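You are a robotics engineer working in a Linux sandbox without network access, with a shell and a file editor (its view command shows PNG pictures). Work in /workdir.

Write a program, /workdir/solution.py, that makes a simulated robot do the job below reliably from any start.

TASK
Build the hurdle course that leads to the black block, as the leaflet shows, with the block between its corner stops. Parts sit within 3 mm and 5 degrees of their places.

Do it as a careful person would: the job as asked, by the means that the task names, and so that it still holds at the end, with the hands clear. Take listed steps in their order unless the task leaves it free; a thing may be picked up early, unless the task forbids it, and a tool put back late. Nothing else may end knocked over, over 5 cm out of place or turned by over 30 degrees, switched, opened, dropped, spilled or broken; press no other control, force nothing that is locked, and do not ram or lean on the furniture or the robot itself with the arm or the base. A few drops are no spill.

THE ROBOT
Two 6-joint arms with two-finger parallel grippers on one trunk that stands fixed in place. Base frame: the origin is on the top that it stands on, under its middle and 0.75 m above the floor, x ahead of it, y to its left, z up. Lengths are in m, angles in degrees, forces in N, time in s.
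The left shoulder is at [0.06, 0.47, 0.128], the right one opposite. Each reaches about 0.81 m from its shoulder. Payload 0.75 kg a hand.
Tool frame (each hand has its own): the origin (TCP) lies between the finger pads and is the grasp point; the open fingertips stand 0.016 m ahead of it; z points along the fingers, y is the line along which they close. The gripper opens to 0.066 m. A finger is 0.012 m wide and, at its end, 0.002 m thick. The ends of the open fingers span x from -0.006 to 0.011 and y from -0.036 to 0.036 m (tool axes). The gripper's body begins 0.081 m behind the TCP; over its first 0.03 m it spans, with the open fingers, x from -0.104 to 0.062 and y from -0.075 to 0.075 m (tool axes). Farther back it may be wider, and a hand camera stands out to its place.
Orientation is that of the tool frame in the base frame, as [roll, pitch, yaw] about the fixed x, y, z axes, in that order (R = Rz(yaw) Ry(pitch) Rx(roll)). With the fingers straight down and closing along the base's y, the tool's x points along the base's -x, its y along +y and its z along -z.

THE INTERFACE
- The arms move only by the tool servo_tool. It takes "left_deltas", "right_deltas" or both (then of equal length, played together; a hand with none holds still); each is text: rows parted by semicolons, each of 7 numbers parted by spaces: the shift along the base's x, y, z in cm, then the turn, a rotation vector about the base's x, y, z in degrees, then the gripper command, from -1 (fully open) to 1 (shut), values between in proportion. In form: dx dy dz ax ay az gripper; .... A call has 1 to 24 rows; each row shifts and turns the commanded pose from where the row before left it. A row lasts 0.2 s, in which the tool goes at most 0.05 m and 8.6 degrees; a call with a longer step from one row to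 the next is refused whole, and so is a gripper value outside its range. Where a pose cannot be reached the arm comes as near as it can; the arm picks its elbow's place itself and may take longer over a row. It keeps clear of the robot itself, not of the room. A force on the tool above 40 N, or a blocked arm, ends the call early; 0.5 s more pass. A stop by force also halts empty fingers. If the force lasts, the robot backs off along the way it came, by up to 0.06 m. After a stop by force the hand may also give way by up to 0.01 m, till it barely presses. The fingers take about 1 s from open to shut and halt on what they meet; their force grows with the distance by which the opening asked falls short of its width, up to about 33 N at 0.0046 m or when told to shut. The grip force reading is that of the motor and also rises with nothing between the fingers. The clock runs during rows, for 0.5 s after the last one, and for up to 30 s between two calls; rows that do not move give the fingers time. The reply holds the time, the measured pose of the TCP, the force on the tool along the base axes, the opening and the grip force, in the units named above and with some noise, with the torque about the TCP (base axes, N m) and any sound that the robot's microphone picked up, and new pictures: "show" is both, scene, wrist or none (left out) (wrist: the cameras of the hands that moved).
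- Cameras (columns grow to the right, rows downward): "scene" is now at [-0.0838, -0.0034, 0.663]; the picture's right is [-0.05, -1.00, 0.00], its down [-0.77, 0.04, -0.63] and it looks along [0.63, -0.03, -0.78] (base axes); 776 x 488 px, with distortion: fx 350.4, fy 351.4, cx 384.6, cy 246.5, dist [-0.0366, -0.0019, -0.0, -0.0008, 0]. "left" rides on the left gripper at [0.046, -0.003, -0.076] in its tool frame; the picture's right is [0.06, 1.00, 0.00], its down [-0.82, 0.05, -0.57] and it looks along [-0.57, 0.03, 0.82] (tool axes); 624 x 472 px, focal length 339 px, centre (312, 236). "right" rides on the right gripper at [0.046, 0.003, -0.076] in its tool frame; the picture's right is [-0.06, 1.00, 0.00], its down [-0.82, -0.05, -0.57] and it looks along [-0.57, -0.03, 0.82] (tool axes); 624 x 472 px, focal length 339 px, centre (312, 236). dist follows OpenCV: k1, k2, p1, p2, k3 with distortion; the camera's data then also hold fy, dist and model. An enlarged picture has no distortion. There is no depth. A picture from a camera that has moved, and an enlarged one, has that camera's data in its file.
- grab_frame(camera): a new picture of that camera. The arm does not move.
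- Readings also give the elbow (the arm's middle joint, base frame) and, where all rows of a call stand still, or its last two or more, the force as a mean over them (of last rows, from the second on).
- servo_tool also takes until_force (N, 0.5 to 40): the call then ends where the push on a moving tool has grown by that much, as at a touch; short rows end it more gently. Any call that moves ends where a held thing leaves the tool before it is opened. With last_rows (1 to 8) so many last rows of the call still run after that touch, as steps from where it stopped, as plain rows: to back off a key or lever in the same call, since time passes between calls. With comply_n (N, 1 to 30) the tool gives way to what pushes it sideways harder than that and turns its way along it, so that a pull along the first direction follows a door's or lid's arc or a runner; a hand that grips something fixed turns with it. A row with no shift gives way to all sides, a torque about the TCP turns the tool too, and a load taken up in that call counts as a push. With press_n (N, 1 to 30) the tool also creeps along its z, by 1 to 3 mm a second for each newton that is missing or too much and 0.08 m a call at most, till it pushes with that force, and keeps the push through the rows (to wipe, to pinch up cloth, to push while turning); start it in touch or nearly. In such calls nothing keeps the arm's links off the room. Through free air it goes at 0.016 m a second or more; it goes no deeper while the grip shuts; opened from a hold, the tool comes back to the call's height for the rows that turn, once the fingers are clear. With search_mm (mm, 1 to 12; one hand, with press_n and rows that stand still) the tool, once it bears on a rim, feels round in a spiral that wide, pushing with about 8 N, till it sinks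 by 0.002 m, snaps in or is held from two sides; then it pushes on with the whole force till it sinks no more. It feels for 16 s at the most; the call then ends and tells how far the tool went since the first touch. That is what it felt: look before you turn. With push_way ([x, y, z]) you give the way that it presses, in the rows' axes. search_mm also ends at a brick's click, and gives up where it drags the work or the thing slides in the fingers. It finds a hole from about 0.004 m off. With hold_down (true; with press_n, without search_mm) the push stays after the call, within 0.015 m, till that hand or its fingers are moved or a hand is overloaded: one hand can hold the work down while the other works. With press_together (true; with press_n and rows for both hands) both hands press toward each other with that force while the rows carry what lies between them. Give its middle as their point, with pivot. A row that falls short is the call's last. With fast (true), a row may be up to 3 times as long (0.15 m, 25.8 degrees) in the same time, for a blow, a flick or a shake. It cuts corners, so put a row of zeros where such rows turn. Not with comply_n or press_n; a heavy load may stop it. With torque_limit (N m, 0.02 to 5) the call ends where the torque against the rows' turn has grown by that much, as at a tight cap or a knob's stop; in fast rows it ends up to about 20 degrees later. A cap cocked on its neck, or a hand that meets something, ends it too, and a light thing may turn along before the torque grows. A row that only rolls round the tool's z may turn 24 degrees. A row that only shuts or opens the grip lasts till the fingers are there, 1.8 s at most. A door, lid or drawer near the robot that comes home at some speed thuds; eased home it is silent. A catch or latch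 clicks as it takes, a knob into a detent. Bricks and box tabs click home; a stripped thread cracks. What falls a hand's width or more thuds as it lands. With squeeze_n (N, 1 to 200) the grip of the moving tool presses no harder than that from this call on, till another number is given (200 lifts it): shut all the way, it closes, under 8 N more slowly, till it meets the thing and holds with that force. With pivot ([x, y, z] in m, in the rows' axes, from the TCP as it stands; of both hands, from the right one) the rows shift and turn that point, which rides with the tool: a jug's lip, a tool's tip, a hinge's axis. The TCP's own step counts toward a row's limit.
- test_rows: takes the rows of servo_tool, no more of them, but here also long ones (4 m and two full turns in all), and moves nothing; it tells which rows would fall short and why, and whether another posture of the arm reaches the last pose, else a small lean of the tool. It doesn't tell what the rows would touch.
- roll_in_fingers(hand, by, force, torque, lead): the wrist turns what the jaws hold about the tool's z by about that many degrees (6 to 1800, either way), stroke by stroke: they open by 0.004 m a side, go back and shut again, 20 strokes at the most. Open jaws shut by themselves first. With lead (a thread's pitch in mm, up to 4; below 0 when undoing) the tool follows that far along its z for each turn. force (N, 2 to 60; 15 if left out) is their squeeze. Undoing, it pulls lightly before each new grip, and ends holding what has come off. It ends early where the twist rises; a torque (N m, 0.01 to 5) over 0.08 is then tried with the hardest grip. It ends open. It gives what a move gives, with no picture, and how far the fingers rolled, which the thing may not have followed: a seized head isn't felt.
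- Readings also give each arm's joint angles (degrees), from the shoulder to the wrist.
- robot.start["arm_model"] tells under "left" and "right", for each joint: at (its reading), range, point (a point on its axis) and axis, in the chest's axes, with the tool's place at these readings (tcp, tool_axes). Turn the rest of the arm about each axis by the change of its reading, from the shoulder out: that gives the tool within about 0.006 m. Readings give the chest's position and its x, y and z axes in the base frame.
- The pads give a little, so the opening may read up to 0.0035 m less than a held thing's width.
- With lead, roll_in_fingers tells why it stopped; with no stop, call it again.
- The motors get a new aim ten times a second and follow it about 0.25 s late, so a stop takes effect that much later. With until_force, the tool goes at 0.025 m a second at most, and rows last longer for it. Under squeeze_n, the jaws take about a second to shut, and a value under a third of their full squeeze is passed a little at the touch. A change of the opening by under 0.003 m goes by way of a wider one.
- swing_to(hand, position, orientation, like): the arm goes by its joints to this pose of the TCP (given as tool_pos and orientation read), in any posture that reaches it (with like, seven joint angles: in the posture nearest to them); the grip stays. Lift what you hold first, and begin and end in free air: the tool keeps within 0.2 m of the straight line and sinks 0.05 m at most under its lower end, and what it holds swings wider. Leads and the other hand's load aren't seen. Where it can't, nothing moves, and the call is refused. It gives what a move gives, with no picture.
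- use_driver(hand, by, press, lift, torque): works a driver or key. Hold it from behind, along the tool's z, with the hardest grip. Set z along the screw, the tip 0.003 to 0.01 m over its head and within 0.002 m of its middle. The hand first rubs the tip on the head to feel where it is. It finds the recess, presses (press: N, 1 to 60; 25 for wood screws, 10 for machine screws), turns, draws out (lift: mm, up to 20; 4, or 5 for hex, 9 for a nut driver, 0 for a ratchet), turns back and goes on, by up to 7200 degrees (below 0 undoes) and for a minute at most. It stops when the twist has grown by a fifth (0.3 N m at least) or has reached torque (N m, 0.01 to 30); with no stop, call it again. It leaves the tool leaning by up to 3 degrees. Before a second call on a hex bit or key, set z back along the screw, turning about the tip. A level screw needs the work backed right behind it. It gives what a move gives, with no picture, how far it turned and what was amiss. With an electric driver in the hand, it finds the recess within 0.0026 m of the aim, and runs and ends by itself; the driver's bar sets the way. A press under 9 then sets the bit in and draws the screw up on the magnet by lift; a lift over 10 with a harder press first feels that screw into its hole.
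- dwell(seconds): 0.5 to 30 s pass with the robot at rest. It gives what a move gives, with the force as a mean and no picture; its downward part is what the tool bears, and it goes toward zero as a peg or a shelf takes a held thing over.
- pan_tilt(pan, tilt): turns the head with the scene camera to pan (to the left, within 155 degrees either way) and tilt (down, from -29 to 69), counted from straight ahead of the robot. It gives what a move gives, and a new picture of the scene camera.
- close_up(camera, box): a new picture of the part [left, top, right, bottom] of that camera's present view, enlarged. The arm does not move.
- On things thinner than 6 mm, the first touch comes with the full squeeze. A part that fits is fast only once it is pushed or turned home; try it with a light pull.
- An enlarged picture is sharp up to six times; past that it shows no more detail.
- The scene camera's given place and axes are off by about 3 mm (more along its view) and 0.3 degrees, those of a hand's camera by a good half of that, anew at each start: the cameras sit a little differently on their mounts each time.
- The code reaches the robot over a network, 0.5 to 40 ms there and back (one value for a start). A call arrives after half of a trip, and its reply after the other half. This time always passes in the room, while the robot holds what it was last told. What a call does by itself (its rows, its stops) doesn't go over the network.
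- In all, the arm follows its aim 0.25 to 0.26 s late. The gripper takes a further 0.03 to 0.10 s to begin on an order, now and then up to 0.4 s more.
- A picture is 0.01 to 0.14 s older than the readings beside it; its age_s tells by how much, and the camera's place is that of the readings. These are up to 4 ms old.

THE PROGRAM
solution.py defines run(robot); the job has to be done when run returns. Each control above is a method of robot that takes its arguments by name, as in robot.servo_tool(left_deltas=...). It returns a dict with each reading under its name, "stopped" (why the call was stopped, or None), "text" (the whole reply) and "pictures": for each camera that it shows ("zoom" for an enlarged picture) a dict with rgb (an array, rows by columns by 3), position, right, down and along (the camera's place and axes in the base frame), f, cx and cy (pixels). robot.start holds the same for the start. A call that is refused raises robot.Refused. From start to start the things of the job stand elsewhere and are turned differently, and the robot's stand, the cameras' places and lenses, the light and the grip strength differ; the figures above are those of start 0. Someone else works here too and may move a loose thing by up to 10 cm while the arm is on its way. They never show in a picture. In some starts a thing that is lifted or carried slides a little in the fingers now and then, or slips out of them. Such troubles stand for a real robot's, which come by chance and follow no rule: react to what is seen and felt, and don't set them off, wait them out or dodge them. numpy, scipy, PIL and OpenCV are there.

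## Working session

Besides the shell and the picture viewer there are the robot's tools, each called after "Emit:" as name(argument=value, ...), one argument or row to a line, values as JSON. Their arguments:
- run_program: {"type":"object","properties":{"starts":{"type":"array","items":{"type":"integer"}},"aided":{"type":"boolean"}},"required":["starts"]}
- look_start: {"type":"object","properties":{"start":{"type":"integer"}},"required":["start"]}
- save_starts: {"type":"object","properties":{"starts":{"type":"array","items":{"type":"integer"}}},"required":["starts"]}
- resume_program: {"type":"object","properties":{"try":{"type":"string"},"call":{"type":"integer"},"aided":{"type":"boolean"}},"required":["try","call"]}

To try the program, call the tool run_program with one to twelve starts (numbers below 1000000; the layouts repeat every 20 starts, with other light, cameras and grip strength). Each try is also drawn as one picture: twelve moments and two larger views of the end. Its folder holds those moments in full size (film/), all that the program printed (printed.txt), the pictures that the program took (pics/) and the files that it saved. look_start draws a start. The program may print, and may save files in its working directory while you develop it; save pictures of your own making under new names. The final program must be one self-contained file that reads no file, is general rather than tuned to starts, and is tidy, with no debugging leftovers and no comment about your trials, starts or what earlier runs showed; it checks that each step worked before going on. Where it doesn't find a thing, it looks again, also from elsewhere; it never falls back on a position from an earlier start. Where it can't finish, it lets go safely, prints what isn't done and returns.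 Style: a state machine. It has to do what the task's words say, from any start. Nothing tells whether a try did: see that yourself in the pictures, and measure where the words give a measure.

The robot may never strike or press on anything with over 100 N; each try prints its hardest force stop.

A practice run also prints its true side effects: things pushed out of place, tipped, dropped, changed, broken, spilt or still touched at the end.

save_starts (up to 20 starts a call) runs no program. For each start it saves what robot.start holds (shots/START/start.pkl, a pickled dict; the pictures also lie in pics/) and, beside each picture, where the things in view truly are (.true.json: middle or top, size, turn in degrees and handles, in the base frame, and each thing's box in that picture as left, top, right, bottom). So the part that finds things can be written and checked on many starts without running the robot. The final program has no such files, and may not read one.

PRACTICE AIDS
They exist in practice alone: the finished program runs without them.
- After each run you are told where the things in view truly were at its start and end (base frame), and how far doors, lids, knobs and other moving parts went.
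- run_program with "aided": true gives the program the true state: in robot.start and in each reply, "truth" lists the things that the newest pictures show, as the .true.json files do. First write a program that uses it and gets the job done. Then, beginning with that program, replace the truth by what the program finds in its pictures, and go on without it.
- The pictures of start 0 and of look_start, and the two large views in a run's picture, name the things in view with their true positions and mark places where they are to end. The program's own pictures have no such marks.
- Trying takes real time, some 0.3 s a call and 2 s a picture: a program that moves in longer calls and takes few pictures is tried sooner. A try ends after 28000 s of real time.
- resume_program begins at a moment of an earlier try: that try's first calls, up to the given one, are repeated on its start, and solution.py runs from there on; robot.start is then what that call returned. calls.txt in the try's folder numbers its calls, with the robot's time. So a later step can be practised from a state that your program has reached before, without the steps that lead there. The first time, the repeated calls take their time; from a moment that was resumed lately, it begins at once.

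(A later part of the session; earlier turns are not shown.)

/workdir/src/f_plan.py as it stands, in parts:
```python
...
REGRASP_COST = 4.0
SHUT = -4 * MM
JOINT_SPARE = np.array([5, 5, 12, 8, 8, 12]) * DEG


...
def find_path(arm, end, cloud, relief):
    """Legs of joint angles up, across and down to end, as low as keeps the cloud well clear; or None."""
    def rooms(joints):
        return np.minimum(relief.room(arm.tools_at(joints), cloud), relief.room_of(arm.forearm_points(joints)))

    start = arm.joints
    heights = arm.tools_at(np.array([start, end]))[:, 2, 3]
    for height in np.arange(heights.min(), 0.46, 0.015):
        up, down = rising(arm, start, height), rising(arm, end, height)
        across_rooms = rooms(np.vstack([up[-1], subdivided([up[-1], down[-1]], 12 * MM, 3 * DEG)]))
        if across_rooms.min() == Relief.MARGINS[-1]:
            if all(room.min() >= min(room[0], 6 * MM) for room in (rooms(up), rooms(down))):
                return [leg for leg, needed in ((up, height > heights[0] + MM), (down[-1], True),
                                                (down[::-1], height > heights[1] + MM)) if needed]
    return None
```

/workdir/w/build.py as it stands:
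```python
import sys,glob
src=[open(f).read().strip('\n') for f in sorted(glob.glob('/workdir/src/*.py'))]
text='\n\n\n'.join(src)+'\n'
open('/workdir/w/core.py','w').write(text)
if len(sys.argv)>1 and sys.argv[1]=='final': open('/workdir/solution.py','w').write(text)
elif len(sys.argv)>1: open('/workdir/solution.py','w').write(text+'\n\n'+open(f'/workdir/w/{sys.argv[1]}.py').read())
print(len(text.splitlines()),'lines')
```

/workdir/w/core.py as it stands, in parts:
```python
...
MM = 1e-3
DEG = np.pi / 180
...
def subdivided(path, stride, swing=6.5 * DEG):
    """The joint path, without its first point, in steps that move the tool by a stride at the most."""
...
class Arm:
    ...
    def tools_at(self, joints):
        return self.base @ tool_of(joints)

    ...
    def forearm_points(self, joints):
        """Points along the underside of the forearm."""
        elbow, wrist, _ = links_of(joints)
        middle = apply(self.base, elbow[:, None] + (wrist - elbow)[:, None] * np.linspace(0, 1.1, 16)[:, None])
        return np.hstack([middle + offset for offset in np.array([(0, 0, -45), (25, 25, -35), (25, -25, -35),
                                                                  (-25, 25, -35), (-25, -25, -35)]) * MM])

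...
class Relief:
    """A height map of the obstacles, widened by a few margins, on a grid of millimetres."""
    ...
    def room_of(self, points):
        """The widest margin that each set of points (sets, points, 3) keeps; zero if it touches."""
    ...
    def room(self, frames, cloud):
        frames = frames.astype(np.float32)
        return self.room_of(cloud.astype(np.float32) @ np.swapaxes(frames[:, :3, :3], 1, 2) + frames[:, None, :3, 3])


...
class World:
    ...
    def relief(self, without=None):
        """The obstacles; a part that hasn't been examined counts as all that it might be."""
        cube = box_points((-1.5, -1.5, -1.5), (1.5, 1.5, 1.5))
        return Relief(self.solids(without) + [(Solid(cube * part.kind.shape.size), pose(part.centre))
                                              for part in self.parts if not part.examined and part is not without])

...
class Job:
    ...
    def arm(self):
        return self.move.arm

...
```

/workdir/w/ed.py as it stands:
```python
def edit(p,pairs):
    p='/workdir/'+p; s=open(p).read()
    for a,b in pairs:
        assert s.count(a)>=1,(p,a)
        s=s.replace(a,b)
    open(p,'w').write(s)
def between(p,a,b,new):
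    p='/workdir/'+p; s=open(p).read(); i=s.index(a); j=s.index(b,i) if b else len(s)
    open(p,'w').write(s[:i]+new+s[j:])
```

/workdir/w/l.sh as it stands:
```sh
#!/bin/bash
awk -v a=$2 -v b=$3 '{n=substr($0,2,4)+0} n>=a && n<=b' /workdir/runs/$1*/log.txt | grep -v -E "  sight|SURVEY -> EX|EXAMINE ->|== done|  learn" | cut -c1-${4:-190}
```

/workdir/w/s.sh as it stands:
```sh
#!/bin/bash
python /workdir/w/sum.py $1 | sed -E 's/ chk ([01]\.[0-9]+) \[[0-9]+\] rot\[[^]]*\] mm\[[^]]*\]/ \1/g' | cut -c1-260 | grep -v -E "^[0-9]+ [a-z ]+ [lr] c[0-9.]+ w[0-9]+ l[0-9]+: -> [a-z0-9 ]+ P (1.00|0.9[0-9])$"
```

```bash
cd /workdir && echo '{"moves":0}' > w/cfg.json; w/l.sh 020_start75 693 790 170 | grep -v held | head -60
```

```text
[ 693    1] CHOOSE -> SHOVE 
[ 696   18]     move r str32 miss rot[-0.2  0.3 -0.1] mm[-0.9 -0.2 -2.4] F [-3.6 -1.2  2.6] w 4.10
[ 697   18]     move r str10 miss rot[ 0.2 -0.1 -0.1] mm[-0.3 -1.   1.1] F [-4.5 -2.7  2. ] w 4.10
[ 698   19]     move r str10 miss rot[0.  0.  0.1] mm[-0.9 -0.3 -0.4] F [-8.  -5.1  1.7] w 4.10
[ 699   20]     move r str10 miss rot[ 0.  -0.1  0.1] mm[ 0.4 -0.4 -0.5] F [-8.4 -5.8  2.4] w 4.10
[ 701   29]     move r str4 miss rot[ 0.2 -0.9 -0.3] mm[2.8 0.3 4.3] F [ 9.1  3.6 -0.6] w 3.70
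[ 702   31]     move r str10 miss rot[ 0.1 -0.2 -0.1] mm[-1.4  1.3  1.7] F [ 5.2  5.  -5.4] w 4.10
[ 704   34]     move r str32 miss rot[-0.5 -0.4  0.3] mm[-2.9  5.4  2.3] F [ 0.3 -0.6 -6.5] w 4.10
[ 704   34] SHOVE -> SURVEY 
[ 711   43]     move r str32 miss rot[-0.1 -0.3 -0.1] mm[1.1 1.8 0.2] F [-7.6 -7.5 -3.1] w 4.10
[ 714   46]   remeasure bar True [0.86 0.97] [81 73] merits [2.51 2.51 2.16] rot[ 0.  -0.3  0.1] mm[0.3 0.1 0.4] truth e=[ 1.7 -0.   0.6] tilt 0/65 yaw 1.7/91.0
[ 714   46] CHOOSE -> SHOVE 
[ 716   60]     move r str32 miss rot[-0.2 -0.   0.7] mm[-2.6  2.5 -1.6] F [1.8 1.5 4. ] w 2.40
[ 717   60]     move r str10 miss rot[-0.1  0.1  0. ] mm[-0.5  0.3  0.4] F [1.6 1.6 3.8] w 2.40
[ 718   61]     move r str10 miss rot[-0.   0.2 -0.3] mm[ 0.2 -1.3  0.7] F [1.9 0.3 4.2] w 2.40
[ 719   61]     move r str10 miss rot[-0.1 -0.   0.1] mm[-0.9 -0.3 -0.8] F [1.5 0.8 4.3] w 2.40
[ 720   62]     move r str10 miss rot[-0.5  0.1  0.2] mm[-0.7 -0.6  0.8] F [-1.7 -1.1  3.1] w 2.40
[ 722   67]     move r str4 miss rot[-0.2  0.1 -0. ] mm[ 0.3 -0.   0. ] F [ 9.1  6.3 -2.2] w 2.40
[ 723   68]     move r str10 miss rot[-0.1  0.  -0.4] mm[0.1 1.4 0.2] F [ 1.8  2.2 -4.7] w 2.40
[ 725   71]     move r str32 miss rot[-0.7 -0.2 -0.1] mm[-2.7 -0.4 -0.7] F [ 1.5 -2.5 -4.2] w 2.40
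[ 725   71] SHOVE -> SURVEY 
[ 732   80]     move r str32 miss rot[-0.3 -0.1 -0.1] mm[-0.5 -0.5 -1.5] F [1.2 0.5 4.8] w 2.40
[ 735   83]   remeasure bar True [0.85 1.  ] [92 79] merits [2.51 2.5  2.5 ] rot[ 0.  -0.3  0.1] mm[ 0.2 -0.1 -0.2] truth e=[ 1.4 -0.2  0. ] tilt 0/63 yaw 0.8/90.0
[ 735   83] CHOOSE -> INSPECT bar right cost 1.9 w12 open 28 lean 0 at [ 228. -123.   18.]
[ 736   87]     move r str32 miss rot[ 0.1 -0.2 -0.6] mm[ 0.3 -0.9  0.9] F [1.7 1.1 3.9] w 66.00
[ 737   87]   remeasure bar True [0.9 1. ] [73 78] merits [2.51] rot[ 0.  -0.1 -0. ] mm[ 0.1  0.5 -0.3] truth e=[ 1.5  0.3 -0.3] tilt 0/63 yaw 0.8/90.0
[ 737   88] INSPECT -> GRASP bar right cost 1.9 w12 open 28 lean 0 at [ 228. -123.   18.]
[ 738   89]     move r str10 miss rot[ 0.  -0.2 -0. ] mm[-0.9  1.   1.1] F [1.1 0.  5.2] w 27.90
[ 739   90]     move r str10 miss rot[-0.1 -0.   0.4] mm[-2.8  1.8  0.4] F [1.6 1.6 3.8] w 27.90
[ 740   91]     move r str10 miss rot[-0.1  0.1  0.4] mm[-1.5  1.4  0.5] F [ 1.4  4.9 -2.1] w 27.90
[ 741   91]     move r str10 miss rot[ 0.  -0.   0.3] mm[-1.5 -0.  -1.5] F [ 4.   8.3 -1. ] w 27.90
[ 742   92]     move r str10 miss rot[ 0.  -0.1 -0.1] mm[1.7 1.4 2.5] F [-1.6 -2.4 -4.4] w 27.90
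[ 743   93]     move r str10 miss rot[-0.   0.1 -0. ] mm[ 0.5 -0.7  0. ] F [1.4 1.5 5.8] w 27.90
[ 745   97]     move r str4 miss rot[-0.1  0.1 -0.1] mm[ 0.1 -1.2 -2.8] F [-0.8  0.  -6. ] w 10.50
[ 745   97] GRASP -> CARRY 
[ 748  101]     move r str32 miss rot[0.2 0.  0. ] mm[0.8 0.4 1.6] F [ -8.9 -15.4  -5.6] w 10.50
[ 748  101] CARRY -> SEAT bar on the blue posts lean 10
[ 752  104]     move r str10 miss rot[ 0.2 -0.2 -0.1] mm[1.  0.9 2.2] F [ 7.7 12.7  4.1] w 10.50
[ 753  105]     move r str10 miss rot[-0.1  0.  -0.1] mm[ 0.5 -0.2 -2.4] F [ 8.4 15.7  3.7] w 10.50
[ 754  106]     move r str10 miss rot[-0.3  0.   0. ] mm[ 0.2 -0.8 -2.8] F [ 8.9 15.6  3.3] w 10.50
[ 755  107]     move r str10 miss rot[-0.1 -0.1  0. ] mm[ 0.2 -0.  -2.1] F [ 4.1  7.9 -1.1] w 10.50
[ 756  108]     move r str10 miss rot[-0.1 -0.1  0. ] mm[ 0.2 -0.  -1.6] F [ 0.5  0.7 -4.8] w 10.50
[ 757  110]     move r str4 miss rot[0.3 0.  0.1] mm[0.3 0.8 3.6] F [ 7.  13.2  2.4] w 10.50
[ 757  110]   push True [ 1.  0.9 19.3] [ 0.5 -0.3 9.6] [ 0.2 -0.8 5.2] [ 0.2 -0.1 5.9] [ 0.2 -0.1 6.4] *[0.3 0.8 2.1]
[ 759  111] SEAT -> RELEASE 
[ 761  113]     move r str10 miss rot[ 0.2  0.5 -0.1] mm[ 0.4  1.6 -2.3] F [-1.1 -0.1 -6.6] w 27.50
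[ 764  115]   check bar on the blue posts 0.98 [87] rot[ 0. -0.  0.] mm[ 0.4 -0.3 -0.1]
[ 764  115] RELEASE -> SURVEY 
[ 766  120]     move r str32 miss rot[-0.7 -0.2  0.2] mm[-1.3  0.1  2. ] F [ 1.7 -7.3  4.3] w 65.60
[ 770  123] CHOOSE -> VERIFY bar right cost 1.9 w12 open 28 lean 0 at [ 228. -123.   18.]
[ 771  124]   verify orange 0.83 [81] rot[-0.6  0.3  0.1] mm[-0.4  0.4  0.2]
[ 772  125]   verify orange 1.00 [36] rot[ 0.6  0.4 -0.4] mm[ 0.6  0.5 -0. ]
[ 773  126]   verify orange 0.97 [75] rot[ 0.8  0.1 -0.9] mm[-0.2  0.5  0.1]
[ 774  126]   verify orange 0.88 [101] rot[-1.1  0.2 -0.4] mm[ 0.5  0.1 -0.1]
[ 775  127]   verify black 0.70 [101] rot[-0.1  0.4  0.2] mm[-1.5  1.7  0.1]
[ 776  128]   verify blue 0.98 [61] rot[-0.  -0.6 -0.1] mm[-0.1 -0.2  0.1]
[ 777  128]   verify blue 1.00 [72] rot[-0.1 -0.5 -0.2] mm[-0.1 -0.2  0. ]
[ 778  129]   verify yellow 0.53 [60] rot[1.8 0.6 3.1] mm[0.2 2.1 0. ]
[ 779  130]   verify yellow 1.00 [67] rot[-0.  -0.3 -0.1] mm[-0.3  0.3  0. ]
[ 780  130]   verify green 0.94 [53] rot[-0.  -0.3 -0.1] mm[-0.5 -0.2 -0. ]
```

```bash
cd /workdir && cat w/t20.py; python w/t20.py runs/019_start73 294 304 left | cut -c1-260
```

```text
import pickle, sys, numpy as np
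sys.path.insert(0,'w')
np.set_printoptions(precision=1, suppress=True, linewidth=220)
d = pickle.load(open(sys.argv[1]+'/calls.pkl','rb'))
a,b = int(sys.argv[2]), int(sys.argv[3])
side = sys.argv[4]
for n,name,args,r in d['calls']:
    if a<=n<=b and name in ('servo_tool','swing_to'):
        k = side+'_deltas'
        if name=='servo_tool' and k not in args: continue
        if name=='swing_to' and args['hand']!=side: continue
        rows = np.array([[float(x) for x in row.split()] for row in args[k].split(';')]) if name=='servo_tool' else np.zeros((1,7))
        print(n,name,len(rows),'sum',rows[:,:3].sum(0)*10,'pos',np.array(r[side+'_tool_pos'])*1000,'J',np.array(r[side+'_joint angles']),'F',np.array(r[side+'_wrist_force']),'w',r[side+'_gripper_width'], r['stopped'])
        t = r['text']
        extra=[l for l in t.split('\n') if not any(l.startswith(p) for p in ('t:','left_','right_','chest','head'))]
        if extra: print('     ', ' | '.join(extra)[:400])
for m in d['moves']:
    if a<=m[0]<=b and m[1]==side:
        print('move',m[0],'free',m[5],'short',m[7]*180/np.pi, 'cmd-reading', None if m[4] is None else (m[4]-m[2])*180/np.pi)
294 servo_tool 3 sum [-5.3 -4.8  0.5] pos [474.4 -46.4  95.9] J [50.4 42.1  0.  58.9  4.1 41.4 -7.4] F [-9.5 13.9 -1.7] w 0.0659 None
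      left joints allow a turn about the tool's z of: [160.0, -180.0]
295 servo_tool 7 sum [ 21.4 -29.2 -41.2] pos [496.7 -74.8  54.7] J [50.5 54.7  0.  43.   3.6 44.7 -7.1] F [-13.6  17.6   0. ] w 0.0659 None
      left joints allow a turn about the tool's z of: [160.0, -180.0]
296 servo_tool 3 sum [-0.  -0.9 25.1] pos [496.3 -75.1  54.3] J [50.5 54.7  0.  43.1  3.9 44.8 -7.7] F [ 11.7 -13.5  -1.4] w 0.0659 None
      left joints allow a turn about the tool's z of: [160.0, -180.0]
297 servo_tool 2 sum [0. 0. 0.] pos [495.8 -75.5  54.6] J [50.6 54.7  0.  43.1  3.8 44.8 -7.5] F [ 5.4 -4.8  0.1] w 0.0506 None
      left joints allow a turn about the tool's z of: [160.0, -180.0]
298 servo_tool 11 sum [-0.1  0.4 35.1] pos [493.  -74.7  70.7] J [50.6 54.5  0.  39.6  4.2 49.8 -7.8] F [  8.  -10.4  -7.2] w 0.0506 None
      left joints allow a turn about the tool's z of: [160.0, -180.0]
301 servo_tool 17 sum [-359. -116.  -37.] pos [460.2 -85.2  72.6] J [53.2 53.2  0.  40.6  4.4 53.2 -8.2] F [-14.3  18.1  -5.1] w 0.0506 stopped in row 5 (left hand): the force on the tool passed its limit at 40 N (the readings are from after the stop); the com
      left joints allow a turn about the tool's z of: [160.0, -180.0] | stops so far: 1, the hardest at 40 N | stopped in row 5 (left hand): the force on the tool passed its limit at 40 N (the readings are from after the stop); the commanded pose is now the me
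302 servo_tool 5 sum [ 0.  0. 25.] pos [460.1 -86.1  95.8] J [53.2 53.6  0.  35.4  4.2 58.1 -7.9] F [-13.4  18.7  -6.4] w 0.0506 None
      left joints allow a turn about the tool's z of: [160.0, -180.0] | stops so far: 1, the hardest at 40 N
move 294 free True short [ 0.1 -0.1  0.1 -0.3  0.1  0.7] cmd-reading [-0.1 -0.3 -1.1  0.   0.6  0.1]
move 295 free False short [-0.  -0.1  0.6 -0.4 -0.6  0.4] cmd-reading [-0.2 -0.5 -0.5 -0.2 -0.1  0.2]
move 296 free True short [-0.  -0.2  0.6 -0.  -0.6 -0.3] cmd-reading [-0.2 -3.   0.1 -0.1 -0.3 -0.1]
move 298 free False short [ 0.  -0.9 -0.1  0.4 -0.5 -0.4] cmd-reading [-0.2 -3.8 -1.2  0.6  0.  -0.6]
move 301 free True short [-28.2  -8.2  15.   -4.2 -10.2   5.1] cmd-reading None
```

```bash
cd /workdir && cat > /tmp/e.py <<'E'
import sys; sys.path.insert(0,'/workdir/w')
from ed import *
edit('src/f_plan.py',[('''    """Legs of joint angles up, across and down to end, as low as keeps the cloud well clear; or None."""
    def rooms(joints):
        return np.minimum(relief.room(arm.tools_at(joints), cloud), relief.room_of(arm.forearm_points(joints)))
''','''    """Legs of joint angles up, across and down to end, as low as keeps the cloud well clear
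    even if the arm droops on the way; or None."""
    def rooms(joints, droop=0.0):
        tools = arm.tools_at(joints + (0, droop, 0, 0, 0, 0))
        return np.minimum(relief.room(tools, cloud), relief.room_of(arm.forearm_points(joints)))
'''),
("""        across_rooms = rooms(np.vstack([up[-1], subdivided([up[-1], down[-1]], 12 * MM, 3 * DEG)]))
        if across_rooms.min() == Relief.MARGINS[-1]:
""","""        across = np.vstack([up[-1], subdivided([up[-1], down[-1]], 12 * MM, 3 * DEG)])
        if all(rooms(across, droop).min() == Relief.MARGINS[-1] for droop in (DROOP, 0.0)):
"""),("SHUT = -4 * MM\n","SHUT = -4 * MM\nDROOP = 1.3 * DEG\n")])
E
python /tmp/e.py && python w/build.py dev && cat w/cfg.json && cat src/c_vision.py
```

```text
2337 lines
{"moves":0}


# ---------------------------------------------------------------- pictures

HUES = {'orange': (20, 8.5, 0.50), 'yellow': (48, 8, 0.55), 'green': (118, 38, 0.26),
        'blue': (220, 18, 0.36), 'purple': (272, 28, 0.22), 'red': (3, 11, 0.40),
        'crimson': (-4, 16, 0.45), 'wood': (34, 12, 0.19)}
GLARE = 0.4  # pixels by which a light background eats into a part's edge


def sample(image, pixels):
    """Bilinear samples of an image at pixels (..., 2); zero outside it."""
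    flat = pixels.reshape(-1, 2).astype(np.float32)
    padded = np.vstack([flat, np.zeros((-len(flat) % 1024, 2), np.float32)]).reshape(-1, 1024, 2)
    values = cv2.remap(image, padded, None, cv2.INTER_LINEAR, borderMode=cv2.BORDER_CONSTANT)
    return values.reshape((-1,) + image.shape[2:])[:len(flat)].reshape(pixels.shape[:-1] + image.shape[2:])


def ramp(values, middle, width):
    return np.clip((values - middle) / width + 0.5, 0, 1)


def told_pose(picture):
    """The camera's pose as the robot tells it."""
    u, _, v = np.linalg.svd(np.stack([picture['right'], picture['down'], picture['along']], 1))
    return pose(picture['position'], u @ v)


def white_of(picture):
    """The colour that the table cloth has in a picture."""
    pixels = picture['rgb'].reshape(-1, 3).astype(np.float32)
    pale = pixels[(pixels.max(1) > 70) & (pixels.max(1) < 252) & (pixels.min(1) > 0.62 * pixels.max(1))]
    if len(pale) < 500:
        return np.full(3, 180.0)
    return np.median(pale / pale.mean(1, keepdims=True), 0) * np.percentile(pale.mean(1), 90)


def enlarged(robot, camera, picture, frame, point, half_width):
    """A new picture of what lies within half_width (m) of a point, for a camera at a pose with a picture's lens."""
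    size = np.array(picture['rgb'].shape[1::-1])
    local = apply(inverse(frame), point)
    depth = max(local[2], 0.03)
    flat = local[:2] / depth
    first, second = picture.get('dist', (0, 0))[:2]
    middle = flat * (1 + first * (flat @ flat) + second * (flat @ flat) ** 2) * picture['f'] + (picture['cx'], picture['cy'])
    half = size * np.clip(half_width * picture['f'] / depth / size[1], 1 / 12, 0.499)
    middle = np.clip(middle, half, size - half)
    return robot.close_up(camera=camera, box=[round(value) for value in (*(middle - half), *(middle + half))])['pictures']['zoom']


class View:
    """A picture without distortion, with the camera's pose and the solids that hide things in it."""

    def __init__(self, picture, frame, white, screens=(), slack=0.2 * MM):
        self.rgb = cv2.GaussianBlur(picture['rgb'].astype(np.float32), (0, 0), 0.8) / np.float32(white)
        self.focal, self.middle = picture['f'], np.array([picture['cx'], picture['cy']]) - 0.5
        self.frame, self.screens, self.slack = frame, list(screens), slack
        self.height, self.width = self.rgb.shape[:2]
        self.maps = {}

    @cached_property
    def grey(self):
        return self.rgb.mean(2)

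    def behind(self, screens):
        """The same view with more solids that hide things."""
        view = copy.copy(self)
        view.screens = self.screens + screens
        return view

    @property
    def eye(self):
        return self.frame[:3, 3]

    def pixels_of(self, local):
        return local[..., :2] / np.maximum(local[..., 2:], 1e-3) * self.focal + self.middle

    def project(self, points):
        return self.pixels_of(apply(inverse(self.frame), points))

    def ground(self, pixels, height):
        """The points at a height that the pixels show."""
        flat = (np.asarray(pixels, float) - self.middle) / self.focal
        rays = np.concatenate([flat, np.ones_like(flat[..., :1])], -1) @ self.frame[:3, :3].T
        return self.eye + rays * ((height - self.eye[2]) / np.minimum(rays[..., 2:], -1e-3))

    def scale_at(self, point):
        """Pixels to the metre at a point."""
        return self.focal / max((point - self.eye) @ self.frame[:3, 2], 0.02)

    def shows(self, points, border=3, margin=1.0 * MM):
        """Which points lie in the picture and not behind a screen."""
        local = apply(inverse(self.frame), points)
        pixels = self.pixels_of(local)
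        seen = (local[:, 2] > 0.015) & (pixels > border).all(1)
        seen &= (pixels < np.array([self.width, self.height]) - 1 - border).all(1)
        lengths = np.linalg.norm(points - self.eye, axis=1)
        rays = (points - self.eye) / lengths[:, None]
        for solid, frame in self.screens:
            centre = apply(frame, solid.centre) - self.eye
            if (centre @ centre - (rays @ centre) ** 2 < (solid.size + margin) ** 2).any():
                into = inverse(frame)
                entry = solid.pierced(apply(into, self.eye), apply(into, points), margin)
                seen &= (1 - entry) * lengths < 2.5 * MM
        return seen

    def colour(self, name):
        """How surely each pixel has the named colour, 0 to 1."""
        if name not in self.maps:
            if 'hsv' not in self.maps:
                self.maps['hsv'] = cv2.cvtColor(self.rgb, cv2.COLOR_RGB2HSV)
            hue, saturation, value = cv2.split(self.maps['hsv'])
            if name == 'black':
                sure = ramp(-value, -0.36, 0.14) * ramp(-saturation * value, -0.075, 0.04)
            elif name == 'paper':
                sure = cv2.morphologyEx(ramp(value, 0.42, 0.15) * ramp(-saturation, -0.2, 0.1),
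                                        cv2.MORPH_CLOSE, np.ones((41, 41), np.uint8))
            else:
                middle, spread, least = HUES[name]
                sure = ramp(-abs((hue - middle + 180) % 360 - 180), -spread, spread * 0.5)
                sure = sure * ramp(saturation, least, 0.14) * ramp(saturation * value, 0.045, 0.03)
            self.maps[name] = sure.astype(np.float32)
        return self.maps[name]


def across(view, points, outward):
    """Pixels of points and the unit directions in the picture that lead outward from them."""
    pixels = view.project(points)
    along = view.project(points + np.cross(outward, unit(points - view.eye)) * 1e-4) - pixels
    normals = unit(along[:, ::-1] * [-1, 1])
    out = view.project(points + outward * 1e-4) - pixels
    return pixels, normals * np.sign((normals * out).sum(1))[:, None]


def profiles(image, pixels, normals, offsets):
    lines = pixels[:, None] + normals[:, None] * offsets[..., None]
    sideways = (normals[:, ::-1] * [-1, 1])[:, None]
    return sum(sample(image, lines + sideways * k) for k in (-1, 0, 1)) / 3


def summit(values, index):
    """The fraction of a step by which each row's peak lies beside its index."""
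    rows = np.arange(len(values))
    before, at, after = values[rows, index - 1], values[rows, index], values[rows, index + 1]
    return np.clip(0.5 * (before - after) / np.minimum(before - 2 * at + after, -1e-9), -1, 1)


def colour_edges(view, colour, pixels, normals, reach):
    """Offsets along the normals to where a colour ends, and which of them were found."""
    band = int(np.clip(reach / 3, 3, 8))
    steps = np.arange(-np.ceil(reach) - band, np.ceil(reach) + band + 1)
    sums = np.cumsum(profiles(view.colour(colour), pixels, normals, steps[None]), 1)
    inside = (sums[:, band:-band] - sums[:, :-2 * band]) / band
    drop = inside - (sums[:, 2 * band:] - sums[:, band:-band]) / band
    places = steps[band:-band] + 0.5
    best = (drop * np.exp(-0.5 * (places / reach) ** 2)).argmax(1)
    found = drop[np.arange(len(best)), best] > 0.4
    fine = places[best][:, None] + np.arange(-4, 4.1, 0.5)
    colours = profiles(view.rgb, pixels, normals, fine)
    contrast = np.linalg.norm(colours[:, 4:] - colours[:, :-4], axis=2)
    peak = contrast[:, 1:-1].argmax(1) + 1
    offsets = fine[np.arange(len(peak)), peak + 2] + 0.5 * summit(contrast, peak) + GLARE
    ends = pixels + normals * offsets[:, None]
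    found &= (ends > 5).all(1) & (ends < np.array([view.width, view.height]) - 6).all(1)
    return offsets, found


def pixel_gradients(view, points, normals):
    """How many pixels each point moves along its normal for a metre's shift in the outer frame."""
    local = apply(inverse(view.frame), points)
    slope = np.c_[normals, -(normals * local[:, :2]).sum(1) / local[:, 2]] * (view.focal / local[:, 2:])
    return slope @ view.frame[:3, :3].T


# ---------------------------------------------------------------- fitting a part's outline

WIDE_REACHES, FINE_REACHES = (4, 3, 2, 1.2, 0.8, 0.6), (1.5, 1.2, 0.8, 0.6)  # how far off, in mm, edges are sought


@dataclass
class Fit:
    """A fitted pose; for each view, how many outline points should show and how many of them lie on an edge."""
    frame: np.ndarray
    counts: np.ndarray
    hits: np.ndarray

    @property
    def match(self):
        return self.hits.sum() / max(self.counts.sum(), 1)

    @property
    def matches(self):
        return self.hits / np.maximum(self.counts, 1)


def outline_evidence(shape, frame, view, shift, reach):
    """Outline points of the posed shape that a view shows, and the edges found near them."""
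    points, outward = shape.outline(apply(inverse(frame), view.eye), max(1.2 * MM, shape.size / 25))
    placed = apply(frame, points)
    seen = view.shows(placed, border=6)
    if seen.sum() < 4:
        return None
    points, placed = points[seen], placed[seen]
    pixels, normals = across(view, placed, outward[seen] @ frame[:3, :3].T)
    scale = view.focal / apply(inverse(view.frame), placed)[:, 2]
    pixels = pixels + shift * scale[:, None]
    offsets, found = colour_edges(view, shape.colour, pixels, normals, max(reach * np.median(scale), 2))
    return points, pixels + normals * offsets[:, None], normals, scale, found


def fit_part(shape, guess, views, sigma, reaches=WIDE_REACHES):
    """Fits a shape's pose to its outline in the views, each of which may be shifted by about its slack;
    sigma is the doubt about the guess."""
    frame, doubt = guess, np.diag(np.square(sigma))
    if shape.axis is not None:
        twist = np.r_[guess[:3, shape.axis], 0, 0, 0]
        twist = np.outer(twist, twist)
        doubt = (np.eye(6) - twist) @ doubt @ (np.eye(6) - twist) + twist * shape.twist ** 2
    stiffness = block_diag(np.linalg.inv(doubt), *(np.eye(2) / view.slack ** 2 for view in views))
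    shifts, (hits, counts) = np.zeros((len(views), 2)), np.zeros((2, len(views)), int)
    for reach in np.array(reaches) * MM:
        evidence = [outline_evidence(shape, frame, view, shift, reach) for view, shift in zip(views, shifts)]
        for _ in range(3):
            normal = stiffness.copy()
            pull = stiffness @ np.r_[difference(frame, guess, shape.centre), -shifts.ravel()]
            for number, (view, seen) in enumerate(zip(views, evidence)):
                if seen is None:
                    hits[number] = counts[number] = 0
                    continue
                points, ends, normals, scale, found = seen
                placed = apply(frame, points)
                gap = ((ends - view.project(placed)) * normals).sum(1) / scale - normals @ shifts[number]
                slope = pixel_gradients(view, placed, normals) / scale[:, None]
                rows = np.c_[np.cross(placed - apply(frame, shape.centre), slope), slope,
                             np.kron(np.eye(len(views))[number], normals)]
                trust = np.where(found, 1 / (1 + (gap / (0.35 * reach)) ** 2), 0)
                trust *= min(1.0, 30 / len(gap)) / (0.15 * MM) ** 2
                normal += rows.T @ (rows * trust[:, None])
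                pull += rows.T @ (trust * gap)
                hits[number], counts[number] = (found & (abs(gap) < 0.55 * MM + 1 / scale)).sum(), len(gap)
            step = np.linalg.solve(normal, pull)
            frame, shifts = nudged(frame, step[:6], shape.centre), shifts + step[6:].reshape(-1, 2)
    return Fit(frame, counts, hits)


def silhouette(shape, frame, view, zoom=1.0, origin=(0, 0), size=None):
    """The mask of the posed shape's coloured pieces, in a window of the view."""
    mask = np.zeros(size or (view.height, view.width), np.uint8)
    for solid, corners in zip(shape.solids, shape.corners):
        if solid.coloured:
            pixels = np.clip((view.project(apply(frame, corners)) - origin) * zoom, -4000, 4000)
            cv2.fillConvexPoly(mask, cv2.convexHull((pixels * 16).astype(np.int32)), 1, shift=4)
    return mask


def match_silhouettes(shape, view, frames, mask, wander):
    """Slides each posed silhouette over a colour mask; gives (score, moved pose), best first."""
    centre = apply(frames[0], shape.centre)
    scale = view.scale_at(centre)
    zoom = min(1.0, 1 / (scale * max(0.7 * MM, shape.size / 40)))
    half = int(shape.size * 1.25 * scale * zoom) + 4
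    spare = int(wander * scale * zoom) + 1
    middle = view.project(centre)
    warp = np.c_[np.eye(2) * zoom, half + spare - middle * zoom]
    window = cv2.warpAffine(cv2.GaussianBlur(mask, (0, 0), 0.4 / zoom), warp, (2 * (half + spare) + 1,) * 2)
    scored = []
    for frame in frames:
        point = apply(frame, shape.centre)
        body = silhouette(shape, frame, view, zoom, view.project(point) - half / zoom, (2 * half + 1,) * 2)
        halo = cv2.dilate(body, np.ones((7, 7), np.uint8))
        inside = cv2.matchTemplate(window, body.astype(np.float32), cv2.TM_CCORR)
        around = cv2.matchTemplate(window, halo.astype(np.float32), cv2.TM_CCORR)
        _, score, _, place = cv2.minMaxLoc(inside / (body.sum() + 1.5 * (around - inside) + 1))
        there = view.ground(middle + (np.array(place) - spare) / zoom, point[2])
        scored.append((score, shifted(frame, there - point)))
    return sorted(scored, key=lambda entry: -entry[0])


# ---------------------------------------------------------------- the plate as a gauge

def plate_marks():
    """Edge points of the plate's holes and print, their outward directions and their mark's number."""
    square = np.array([(-1, -1), (1, -1), (1, 1), (-1, 1)])
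    polygons = [np.array(hole) + square * HOLE_HALF for hole in HOLES]
    polygons += [np.array([0, 121.47 - 14.02 * k]) + square * [1.08, 3.94] for k in range(13)]
    polygons += [np.array([(6.66, -59.8), (-6.66, -59.8), (0, -73.56)])]
    points, outward, numbers = [], [], []
    for number, polygon in enumerate(polygons):
        for start, end in zip(polygon, np.roll(polygon, -1, 0)):
            length = np.linalg.norm(end - start)
            for share in (0.2, 0.4, 0.6, 0.8) if length > 10 else (0.3, 0.7) if length > 5 else (0.5,):
                points.append([*(start + (end - start) * share) * MM, PLATE_TOP])
                outward.append([(end - start)[1] / length, (start - end)[0] / length, 0])
                numbers.append(number)
    return np.array(points), np.array(outward), np.array(numbers)


MARK_POINTS, MARK_OUTWARD, MARK_NUMBERS = plate_marks()


def mark_edges(view, plate, reach):
    """The plate's mark points that a view shows, with the dark-to-light edges found near them."""
    points = apply(plate, MARK_POINTS)
    pixels = view.project(points)
    along = view.project(points + np.cross(UP, MARK_OUTWARD) @ plate[:3, :3].T * 1e-4) - pixels
    normals = unit(along[:, ::-1] * [-1, 1])
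    normals *= np.sign((normals * (view.project(points + MARK_OUTWARD @ plate[:3, :3].T * 1e-4)
                                   - pixels)).sum(1))[:, None]
    steps = np.arange(-reach - 2, reach + 2.01, 0.5)
    grey = profiles(view.grey, pixels, normals, steps[None])
    rise, places = grey[:, 4:] - grey[:, :-4], steps[2:-2]
    best = (rise * np.exp(-0.5 * (places / reach) ** 2))[:, 1:-1].argmax(1) + 1
    rows = np.arange(len(best))
    found = rise[rows, best] > np.maximum(0.12 * grey[rows, best + 4], 0.03)
    found &= rise[rows, best] >= np.maximum(rise[rows, best - 1], rise[rows, best + 1])
    seen = view.shows(points, border=reach + 3, margin=1.5 * MM)
    ends = pixels + normals * (places[best] + 0.5 * summit(rise, best))[:, None]
    return seen, seen & found, ends, normals


@dataclass
class Sighting:
    """A camera pose measured on the plate; weight is the inverse covariance of its difference()."""
    frame: np.ndarray
    weight: np.ndarray
    count: int
    match: float


def sight_plate(views, plate, sigma, reaches=(8, 5, 3, 2, 2)):
    """Measures the pose of a camera from its views of the plate. The views keep their old pose."""
    prior = frame = views[0].frame
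    stiffness = np.diag(1 / np.square(sigma))
    points = apply(plate, MARK_POINTS)
    for reach in reaches:
        for view in views:
            view.frame = frame
        evidence = [mark_edges(view, plate, reach) for view in views]
        for _ in range(3):
            weight, pull, count = np.zeros((6, 6)), np.zeros(6), 0
            for view, (_, found, ends, normals) in zip(views, evidence):
                view.frame = frame
                gap = ((ends - view.project(points)) * normals).sum(1)[found]
                slope = -pixel_gradients(view, points[found], normals[found])
                rows = np.c_[np.cross(points[found] - view.eye, slope), slope]
                trust = 1 / (1 + (gap / (0.25 * reach)) ** 2) / 0.6 ** 2
                weight += rows.T @ (rows * trust[:, None])
                pull += rows.T @ (trust * gap)
                count += int((abs(gap) < 1).sum())
            frame = nudged(frame, np.linalg.solve(weight + stiffness,
                                                  pull + stiffness @ difference(frame, prior)))
    for view in views:
        view.frame = prior
    return Sighting(frame, weight, count, count / max(sum(seen.sum() for seen, *_ in evidence), 1))


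def darkness(view, width):
    """How much darker than its surroundings each pixel is, for marks under width pixels wide."""
    around = cv2.morphologyEx(view.grey, cv2.MORPH_CLOSE, np.ones((width, width), np.uint8))
    return (np.clip((around - view.grey) / (around + 0.03) - 0.1, 0, 0.3) * (around > 0.22)).astype(np.float32)


def mark_probes():
    """Points in and just outside the plate's marks, with weights that reward dark marks."""
    points = np.vstack([MARK_POINTS - MARK_OUTWARD * np.where(MARK_NUMBERS < len(HOLES), 2.5, 1)[:, None] * MM,
                        MARK_POINTS + MARK_OUTWARD * 4.5 * MM])
    return points[::2], np.repeat([1.0, -1.0], len(MARK_POINTS))[::2]


def search_camera(view, plate, sigma, rng):
    """A rough camera pose, near the view's, that puts the plate's marks on dark spots."""
    probes, weights = mark_probes()
    local = apply(inverse(view.frame), apply(plate, probes))
    dark = darkness(view, 45)
    steps = rng.normal(size=(4000, 6)) * sigma
    for stage, blur in enumerate((4, 3, 2, 1.5, 1)):
        moved = local @ spin(steps[:, :3]).transpose(0, 2, 1) + steps[:, None, 3:]
        scores = sample(cv2.GaussianBlur(dark, (0, 0), blur), view.pixels_of(moved)) @ weights
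        best = steps[np.argsort(-scores)[:25]]
        steps = np.vstack([best, np.repeat(best, 40, 0) + rng.normal(size=(1000, 6)) * sigma * 0.3 * 0.7 ** stage])
    return view.frame @ inverse(pose(best[0, 3:], spin(best[0, :3])))
```

Emit:
run_program(
  starts=[76,77,79,64],
  aided=true,
)

```text
start 76: the program ran to its end; ended at 941 s after 714 calls; force stops 0; side effects: none; picture: runs/021_start76/film.png
truly, at the start (base frame, m): corner stop middle [0.418, -0.243, 0.023], turned -90.0 degrees; corner stop middle [0.418, -0.306, 0.023], turned -90.0 degrees; corner stop middle [0.418, -0.37, 0.023], turned -90.0 degrees; corner stop middle [0.418, -0.433, 0.023], turned -90.0 degrees; block middle [0.441, 0.062, 0.038], turned 29.0 degrees; hurdle post middle [0.378, 0.428, 0.067], turned -95.0 degrees; hurdle post middle [0.308, 0.434, 0.067], turned -95.0 degrees; striped bar middle [0.297, -0.18, 0.006], turned 87.0 degrees; hurdle post middle [0.37, 0.343, 0.053], turned -95.0 degrees; hurdle post middle [0.3, 0.349, 0.053], turned -95.0 degrees; striped bar middle [0.437, -0.145, 0.01], turned 149.0 degrees; hurdle post middle [0.218, 0.423, 0.038], turned 106.0 degrees; hurdle post middle [0.25, 0.324, 0.038], turned 31.0 degrees; striped bar middle [0.316, -0.488, 0.006], turned 84.0 degrees; start cone middle [0.349, -0.419, 0.031], turned -15.0 degrees; drink bottle cap middle [0.581, -0.464, 0.228], turned -65.0 degrees
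truly, at the end (base frame, m): corner stop middle [0.331, -0.133, 0.021], turned 90.0 degrees; corner stop middle [0.229, -0.083, 0.021], turned -89.0 degrees; corner stop middle [0.331, -0.083, 0.021], turned -180.0 degrees; corner stop middle [0.229, -0.133, 0.021], turned 1.0 degrees; block middle [0.281, -0.107, 0.056], turned -90.0 degrees; hurdle post middle [0.339, -0.024, 0.065], turned -90.0 degrees; hurdle post middle [0.221, -0.024, 0.065], turned -90.0 degrees; striped bar middle [0.28, -0.024, 0.124], turned 90.0 degrees; hurdle post middle [0.339, 0.036, 0.051], turned -90.0 degrees; hurdle post middle [0.221, 0.036, 0.051], turned -90.0 degrees; striped bar middle [0.28, 0.036, 0.096], turned 90.0 degrees; hurdle post middle [0.339, 0.096, 0.037], turned 90.0 degrees; hurdle post middle [0.221, 0.096, 0.037], turned -90.0 degrees; striped bar middle [0.28, 0.096, 0.068], turned -90.0 degrees; start cone middle [0.28, 0.142, 0.03], turned 0.0 degrees
truly, parts that move: cardboard flap turns from 0 (shut) to 150 (open) degrees: -0 at the start, -0 to -0 on the way, -0 at the end

start 77: the program ran to its end; ended at 1008 s after 706 calls; force stops 0; side effects: none; picture: runs/021_start77/film.png
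truly, at the start (base frame, m): corner stop middle [0.468, -0.193, 0.023], turned -90.0 degrees; corner stop middle [0.468, -0.256, 0.023], turned -90.0 degrees; corner stop middle [0.468, -0.32, 0.023], turned -90.0 degrees; corner stop middle [0.538, -0.448, 0.007], turned 162.0 degrees; block middle [0.484, -0.041, 0.038], turned -2.0 degrees; hurdle post middle [0.469, 0.457, 0.067], turned -90.0 degrees; hurdle post middle [0.399, 0.458, 0.067], turned -90.0 degrees; striped bar middle [0.299, -0.13, 0.006], turned -87.0 degrees; hurdle post middle [0.468, 0.372, 0.053], turned -90.0 degrees; hurdle post middle [0.398, 0.373, 0.053], turned -90.0 degrees; striped bar middle [0.569, -0.261, 0.01], turned -102.0 degrees; hurdle post middle [0.308, 0.335, 0.038], turned -20.0 degrees; hurdle post middle [0.435, 0.285, 0.038], turned -168.0 degrees; striped bar middle [0.277, -0.374, 0.014], turned -55.0 degrees; start cone middle [0.307, -0.459, 0.023], turned 97.0 degrees; course parts board middle [0.383, 0.373, 0.01], turned -90.0 degrees
truly, at the end (base frame, m): corner stop middle [0.279, -0.033, 0.021], turned -90.0 degrees; corner stop middle [0.279, -0.083, 0.021], turned 0.0 degrees; corner stop middle [0.382, -0.034, 0.021], turned -178.0 degrees; corner stop middle [0.381, -0.083, 0.021], turned 89.0 degrees; block middle [0.332, -0.057, 0.056], turned -90.0 degrees; hurdle post middle [0.271, 0.026, 0.065], turned -90.0 degrees; hurdle post middle [0.389, 0.026, 0.065], turned -90.0 degrees; striped bar middle [0.331, 0.026, 0.124], turned 90.0 degrees; hurdle post middle [0.389, 0.086, 0.051], turned -90.0 degrees; hurdle post middle [0.271, 0.086, 0.051], turned -90.0 degrees; striped bar middle [0.33, 0.086, 0.096], turned -90.0 degrees; hurdle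 post middle [0.271, 0.146, 0.037], turned -90.0 degrees; hurdle post middle [0.389, 0.146, 0.037], turned 90.0 degrees; striped bar middle [0.33, 0.146, 0.068], turned -90.0 degrees; start cone middle [0.33, 0.192, 0.03], turned -90.0 degrees
truly, parts that move: cardboard flap turns from 0 (shut) to 150 (open) degrees: -0 at the start, -0 to -0 on the way, -0 at the end

start 79: the program ran to its end; ended at 851 s after 651 calls; force stops 0; side effects: none; picture: runs/021_start79/film.png
truly, at the start (base frame, m): corner stop middle [0.461, -0.33, 0.023], turned -99.0 degrees; corner stop middle [0.451, -0.392, 0.023], turned -99.0 degrees; corner stop middle [0.442, -0.455, 0.023], turned -99.0 degrees; corner stop middle [0.46, -0.512, 0.015], turned 81.0 degrees; block middle [0.487, -0.169, 0.038], turned -50.0 degrees; hurdle post middle [0.455, 0.371, 0.067], turned -91.0 degrees; hurdle post middle [0.385, 0.373, 0.067], turned -91.0 degrees; striped bar middle [0.331, -0.302, 0.02], turned -99.0 degrees; hurdle post middle [0.453, 0.287, 0.053], turned -91.0 degrees; hurdle post middle [0.383, 0.288, 0.053], turned -91.0 degrees; striped bar middle [0.322, -0.357, 0.02], turned -99.0 degrees; hurdle post middle [0.301, 0.273, 0.038], turned -54.0 degrees; hurdle post middle [0.487, 0.251, 0.038], turned 25.0 degrees; striped bar middle [0.542, -0.436, 0.006], turned -177.0 degrees; start cone middle [0.346, -0.526, 0.031], turned 118.0 degrees; course plate middle [0.33, -0.05, 0.009], turned -90.0 degrees
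truly, at the end (base frame, m): corner stop middle [0.279, -0.133, 0.021], turned -89.0 degrees; corner stop middle [0.279, -0.183, 0.021], turned 0.0 degrees; corner stop middle [0.381, -0.133, 0.021], turned 180.0 degrees; block middle [0.331, -0.157, 0.056], turned -90.0 degrees; hurdle post middle [0.271, -0.074, 0.065], turned -90.0 degrees; hurdle post middle [0.389, -0.074, 0.065], turned -90.0 degrees; striped bar middle [0.33, -0.014, 0.096], turned -90.0 degrees; hurdle post middle [0.389, -0.014, 0.051], turned -90.0 degrees; hurdle post middle [0.271, -0.014, 0.051], turned -90.0 degrees; striped bar middle [0.331, 0.046, 0.068], turned -90.0 degrees; hurdle post middle [0.271, 0.046, 0.037], turned -91.0 degrees; hurdle post middle [0.389, 0.046, 0.037], turned -90.0 degrees; striped bar middle [0.331, -0.074, 0.124], turned 90.0 degrees; start cone middle [0.33, 0.092, 0.03], turned -89.0 degrees
truly, parts that move: cardboard flap turns from 0 (shut) to 150 (open) degrees: -0 at the start, -0 to -0 on the way, -0 at the end

start 64: the program ran to its end; ended at 893 s after 686 calls; force stops 0; side effects: none; picture: runs/021_start64/film.png
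truly, at the start (base frame, m): corner stop middle [0.418, -0.243, 0.023], turned -90.0 degrees; corner stop middle [0.418, -0.306, 0.023], turned -90.0 degrees; corner stop middle [0.418, -0.37, 0.023], turned -90.0 degrees; corner stop middle [0.418, -0.433, 0.023], turned -90.0 degrees; block middle [0.441, -0.062, 0.038], turned -76.0 degrees; hurdle post middle [0.413, 0.449, 0.067], turned -90.0 degrees; hurdle post middle [0.343, 0.449, 0.067], turned -90.0 degrees; striped bar middle [0.284, -0.453, 0.014], turned -164.0 degrees; hurdle post middle [0.413, 0.364, 0.053], turned -90.0 degrees; hurdle post middle [0.343, 0.364, 0.053], turned -90.0 degrees; striped bar middle [0.387, -0.172, 0.006], turned -78.0 degrees; hurdle post middle [0.412, 0.069, 0.03], turned 53.0 degrees; hurdle post middle [0.287, 0.395, 0.038], turned -158.0 degrees; striped bar middle [0.275, -0.255, 0.014], turned -178.0 degrees; start cone middle [0.353, -0.464, 0.031], turned 133.0 degrees; course plate middle [0.28, 0.0, 0.009], turned -90.0 degrees
truly, at the end (base frame, m): corner stop middle [0.229, -0.083, 0.021], turned -89.0 degrees; corner stop middle [0.331, -0.083, 0.021], turned 179.0 degrees; corner stop middle [0.229, -0.133, 0.021], turned 1.0 degrees; block middle [0.281, -0.108, 0.056], turned 90.0 degrees; hurdle post middle [0.221, -0.024, 0.065], turned -90.0 degrees; hurdle post middle [0.339, -0.024, 0.065], turned -90.0 degrees; striped bar middle [0.28, 0.036, 0.096], turned -90.0 degrees; hurdle post middle [0.339, 0.036, 0.051], turned -90.0 degrees; hurdle post middle [0.221, 0.036, 0.051], turned -90.0 degrees; striped bar middle [0.28, -0.024, 0.124], turned -90.0 degrees; hurdle post middle [0.339, 0.096, 0.037], turned 90.0 degrees; hurdle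 post middle [0.221, 0.096, 0.037], turned 90.0 degrees; striped bar middle [0.279, 0.096, 0.068], turned 90.0 degrees; start cone middle [0.28, 0.142, 0.03], turned -90.0 degrees
truly, parts that move: cardboard flap turns from 0 (shut) to 150 (open) degrees: -0 at the start, -0 to -0 on the way, -0 at the end
```

```bash
cd /workdir; w/s.sh 021; cat w/sum.py | head -50
```

```text
## 021_start64
   verify orange 0.00 [0] rot[0. 0. 0.] mm[0. 0. 0.]
   verify orange 0.83 [92] rot[-5.8 -0.2 -1.7] mm[ 1. -1.1 -0.2]
   verify red 0.98 [100] rot[-0. -0.1 0.1] mm[-1.7 0.1 0.3]
   verify red 0.96 [98] rot[-0. -0.1 0. ] mm[-1.7 -0. 0.3] 0.90 !!684 VERIFY -> FINISH [ 686 1029] 
## 021_start76
264 block l c4.7 w51 l11: -> spot [ 110. -130.    0.] lean 10
506 green post l c2.0 w18 l20: -> far green post lean 10 P 0.75
539 start cone r c3.6 w26 l25: -> start cone lean 26 P (held@559 [0.54, 0.0]) 1.00
604 bar r c0.3 w12 l7: -> bar on the yellow posts lean 10 P 0.95 !!640 CHOOSE -> SEARCH !!643 SEARCH -> EXAMINE
   verify orange 0.00 [0] rot[0. 0. 0.] mm[0. 0. 0.]
   verify orange 0.64 [83] rot[-2.3 0.1 0.3] mm[ 0.8 -0.2 -0.2]
   verify black 0.69 [102] rot[ 0.4 1. -0.2] mm[-0.5 1.4 -0. ] !!714 VERIFY -> FINISH [ 714 1071] 
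## 021_start77
275 block r c1.1 w51 l20: -> block lean 20 P 0.86
500 start cone r c8.3 w26 l25: (held@509 [0.57, 0.0]) -> spot [ 115. -125.   11.] lean 39 -> spot [155. -75.  11.] lean 25 (held@518 [0.59, 1.0])
631 bar r c7.4 w12 l0: -> spot [155.  75.   6.] lean 0
658 bar l c0.1 w12 l0: -> bar on the blue posts lean 1 P 0.97 !!706 VERIFY -> FINISH [ 706 1156] 
## 021_start79
217 corner stop r c3.3 w28 l32: -> corner stop 2 lean 11 P (held@243 [0.57, 1.0]) 0.89
   verify orange 0.00 [0] rot[0. 0. 0.] mm[0. 0. 0.]
   verify purple 1.00 [68] rot[-0.4 0.9 4.8] mm[-0.1 0.3 0.1] !!651 VERIFY -> FINISH [ 651  956] 
import sys,re,glob
for d in sys.argv[1:]:
  for d in sorted(glob.glob(f'/workdir/runs/{d}*')):
    L=open(d+'/log.txt').read().split('\n'); print('##',d.split('/')[-1]); line=''
    for l in L:
        b=l[12:].strip(); n=l[1:5].strip()
        if b.startswith('CHOOSE -> INSPECT'): print(line) if line else 0; m=re.match(r'CHOOSE -> INSPECT (.*) (left|right) cost (\S+) (w\d+) open \d+ lean (\d+)',b); line=f'{n} {m[1]} {m[2][0]} c{m[3]} {m[4]} l{m[5]}:'
        elif b.startswith('INSPECT -> INSPECT'): line+=' re'
        elif b.startswith('INSPECT -> CHOOSE'): line+=' rechoose'
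        elif b.startswith('CARRY -> SEAT'): line+=' ->'+b[13:]
        elif b.startswith('push'): line+=' P' if 'True' in b else ' x'
        elif b.startswith('check'): line+=' chk'+re.sub(r'\s+',' ',b[b.index('.')-2:])
        elif b.startswith('held') or (b.startswith('remeasure')):
            v=[float(x) for x in re.search(r'\[([^\]]*)\]',b)[1].split()]
            if v[0]<.6: line+=f' ({b.split()[0]}@{n} {v})'
        elif b.startswith(('PRINT','STOPPED','SOUND','Traceback')) or 'SEARCH' in b or 'RECOVER' in b or b.startswith('VERIFY'): line+=f' !!{n} '+b[:110]
        elif b.startswith('verify'):
            v=float(b.split()[2]); e=[float(x) for x in re.findall(r'-?\d+\.\d*',b[b.index('rot'):])]
            if v<.7 or max(map(abs,e[:3]))>3 or max(map(abs,e[3:]))>1.5: line+='\n   '+re.sub(r'\s+',' ',b)
    print(line, L[-2][:12])
```

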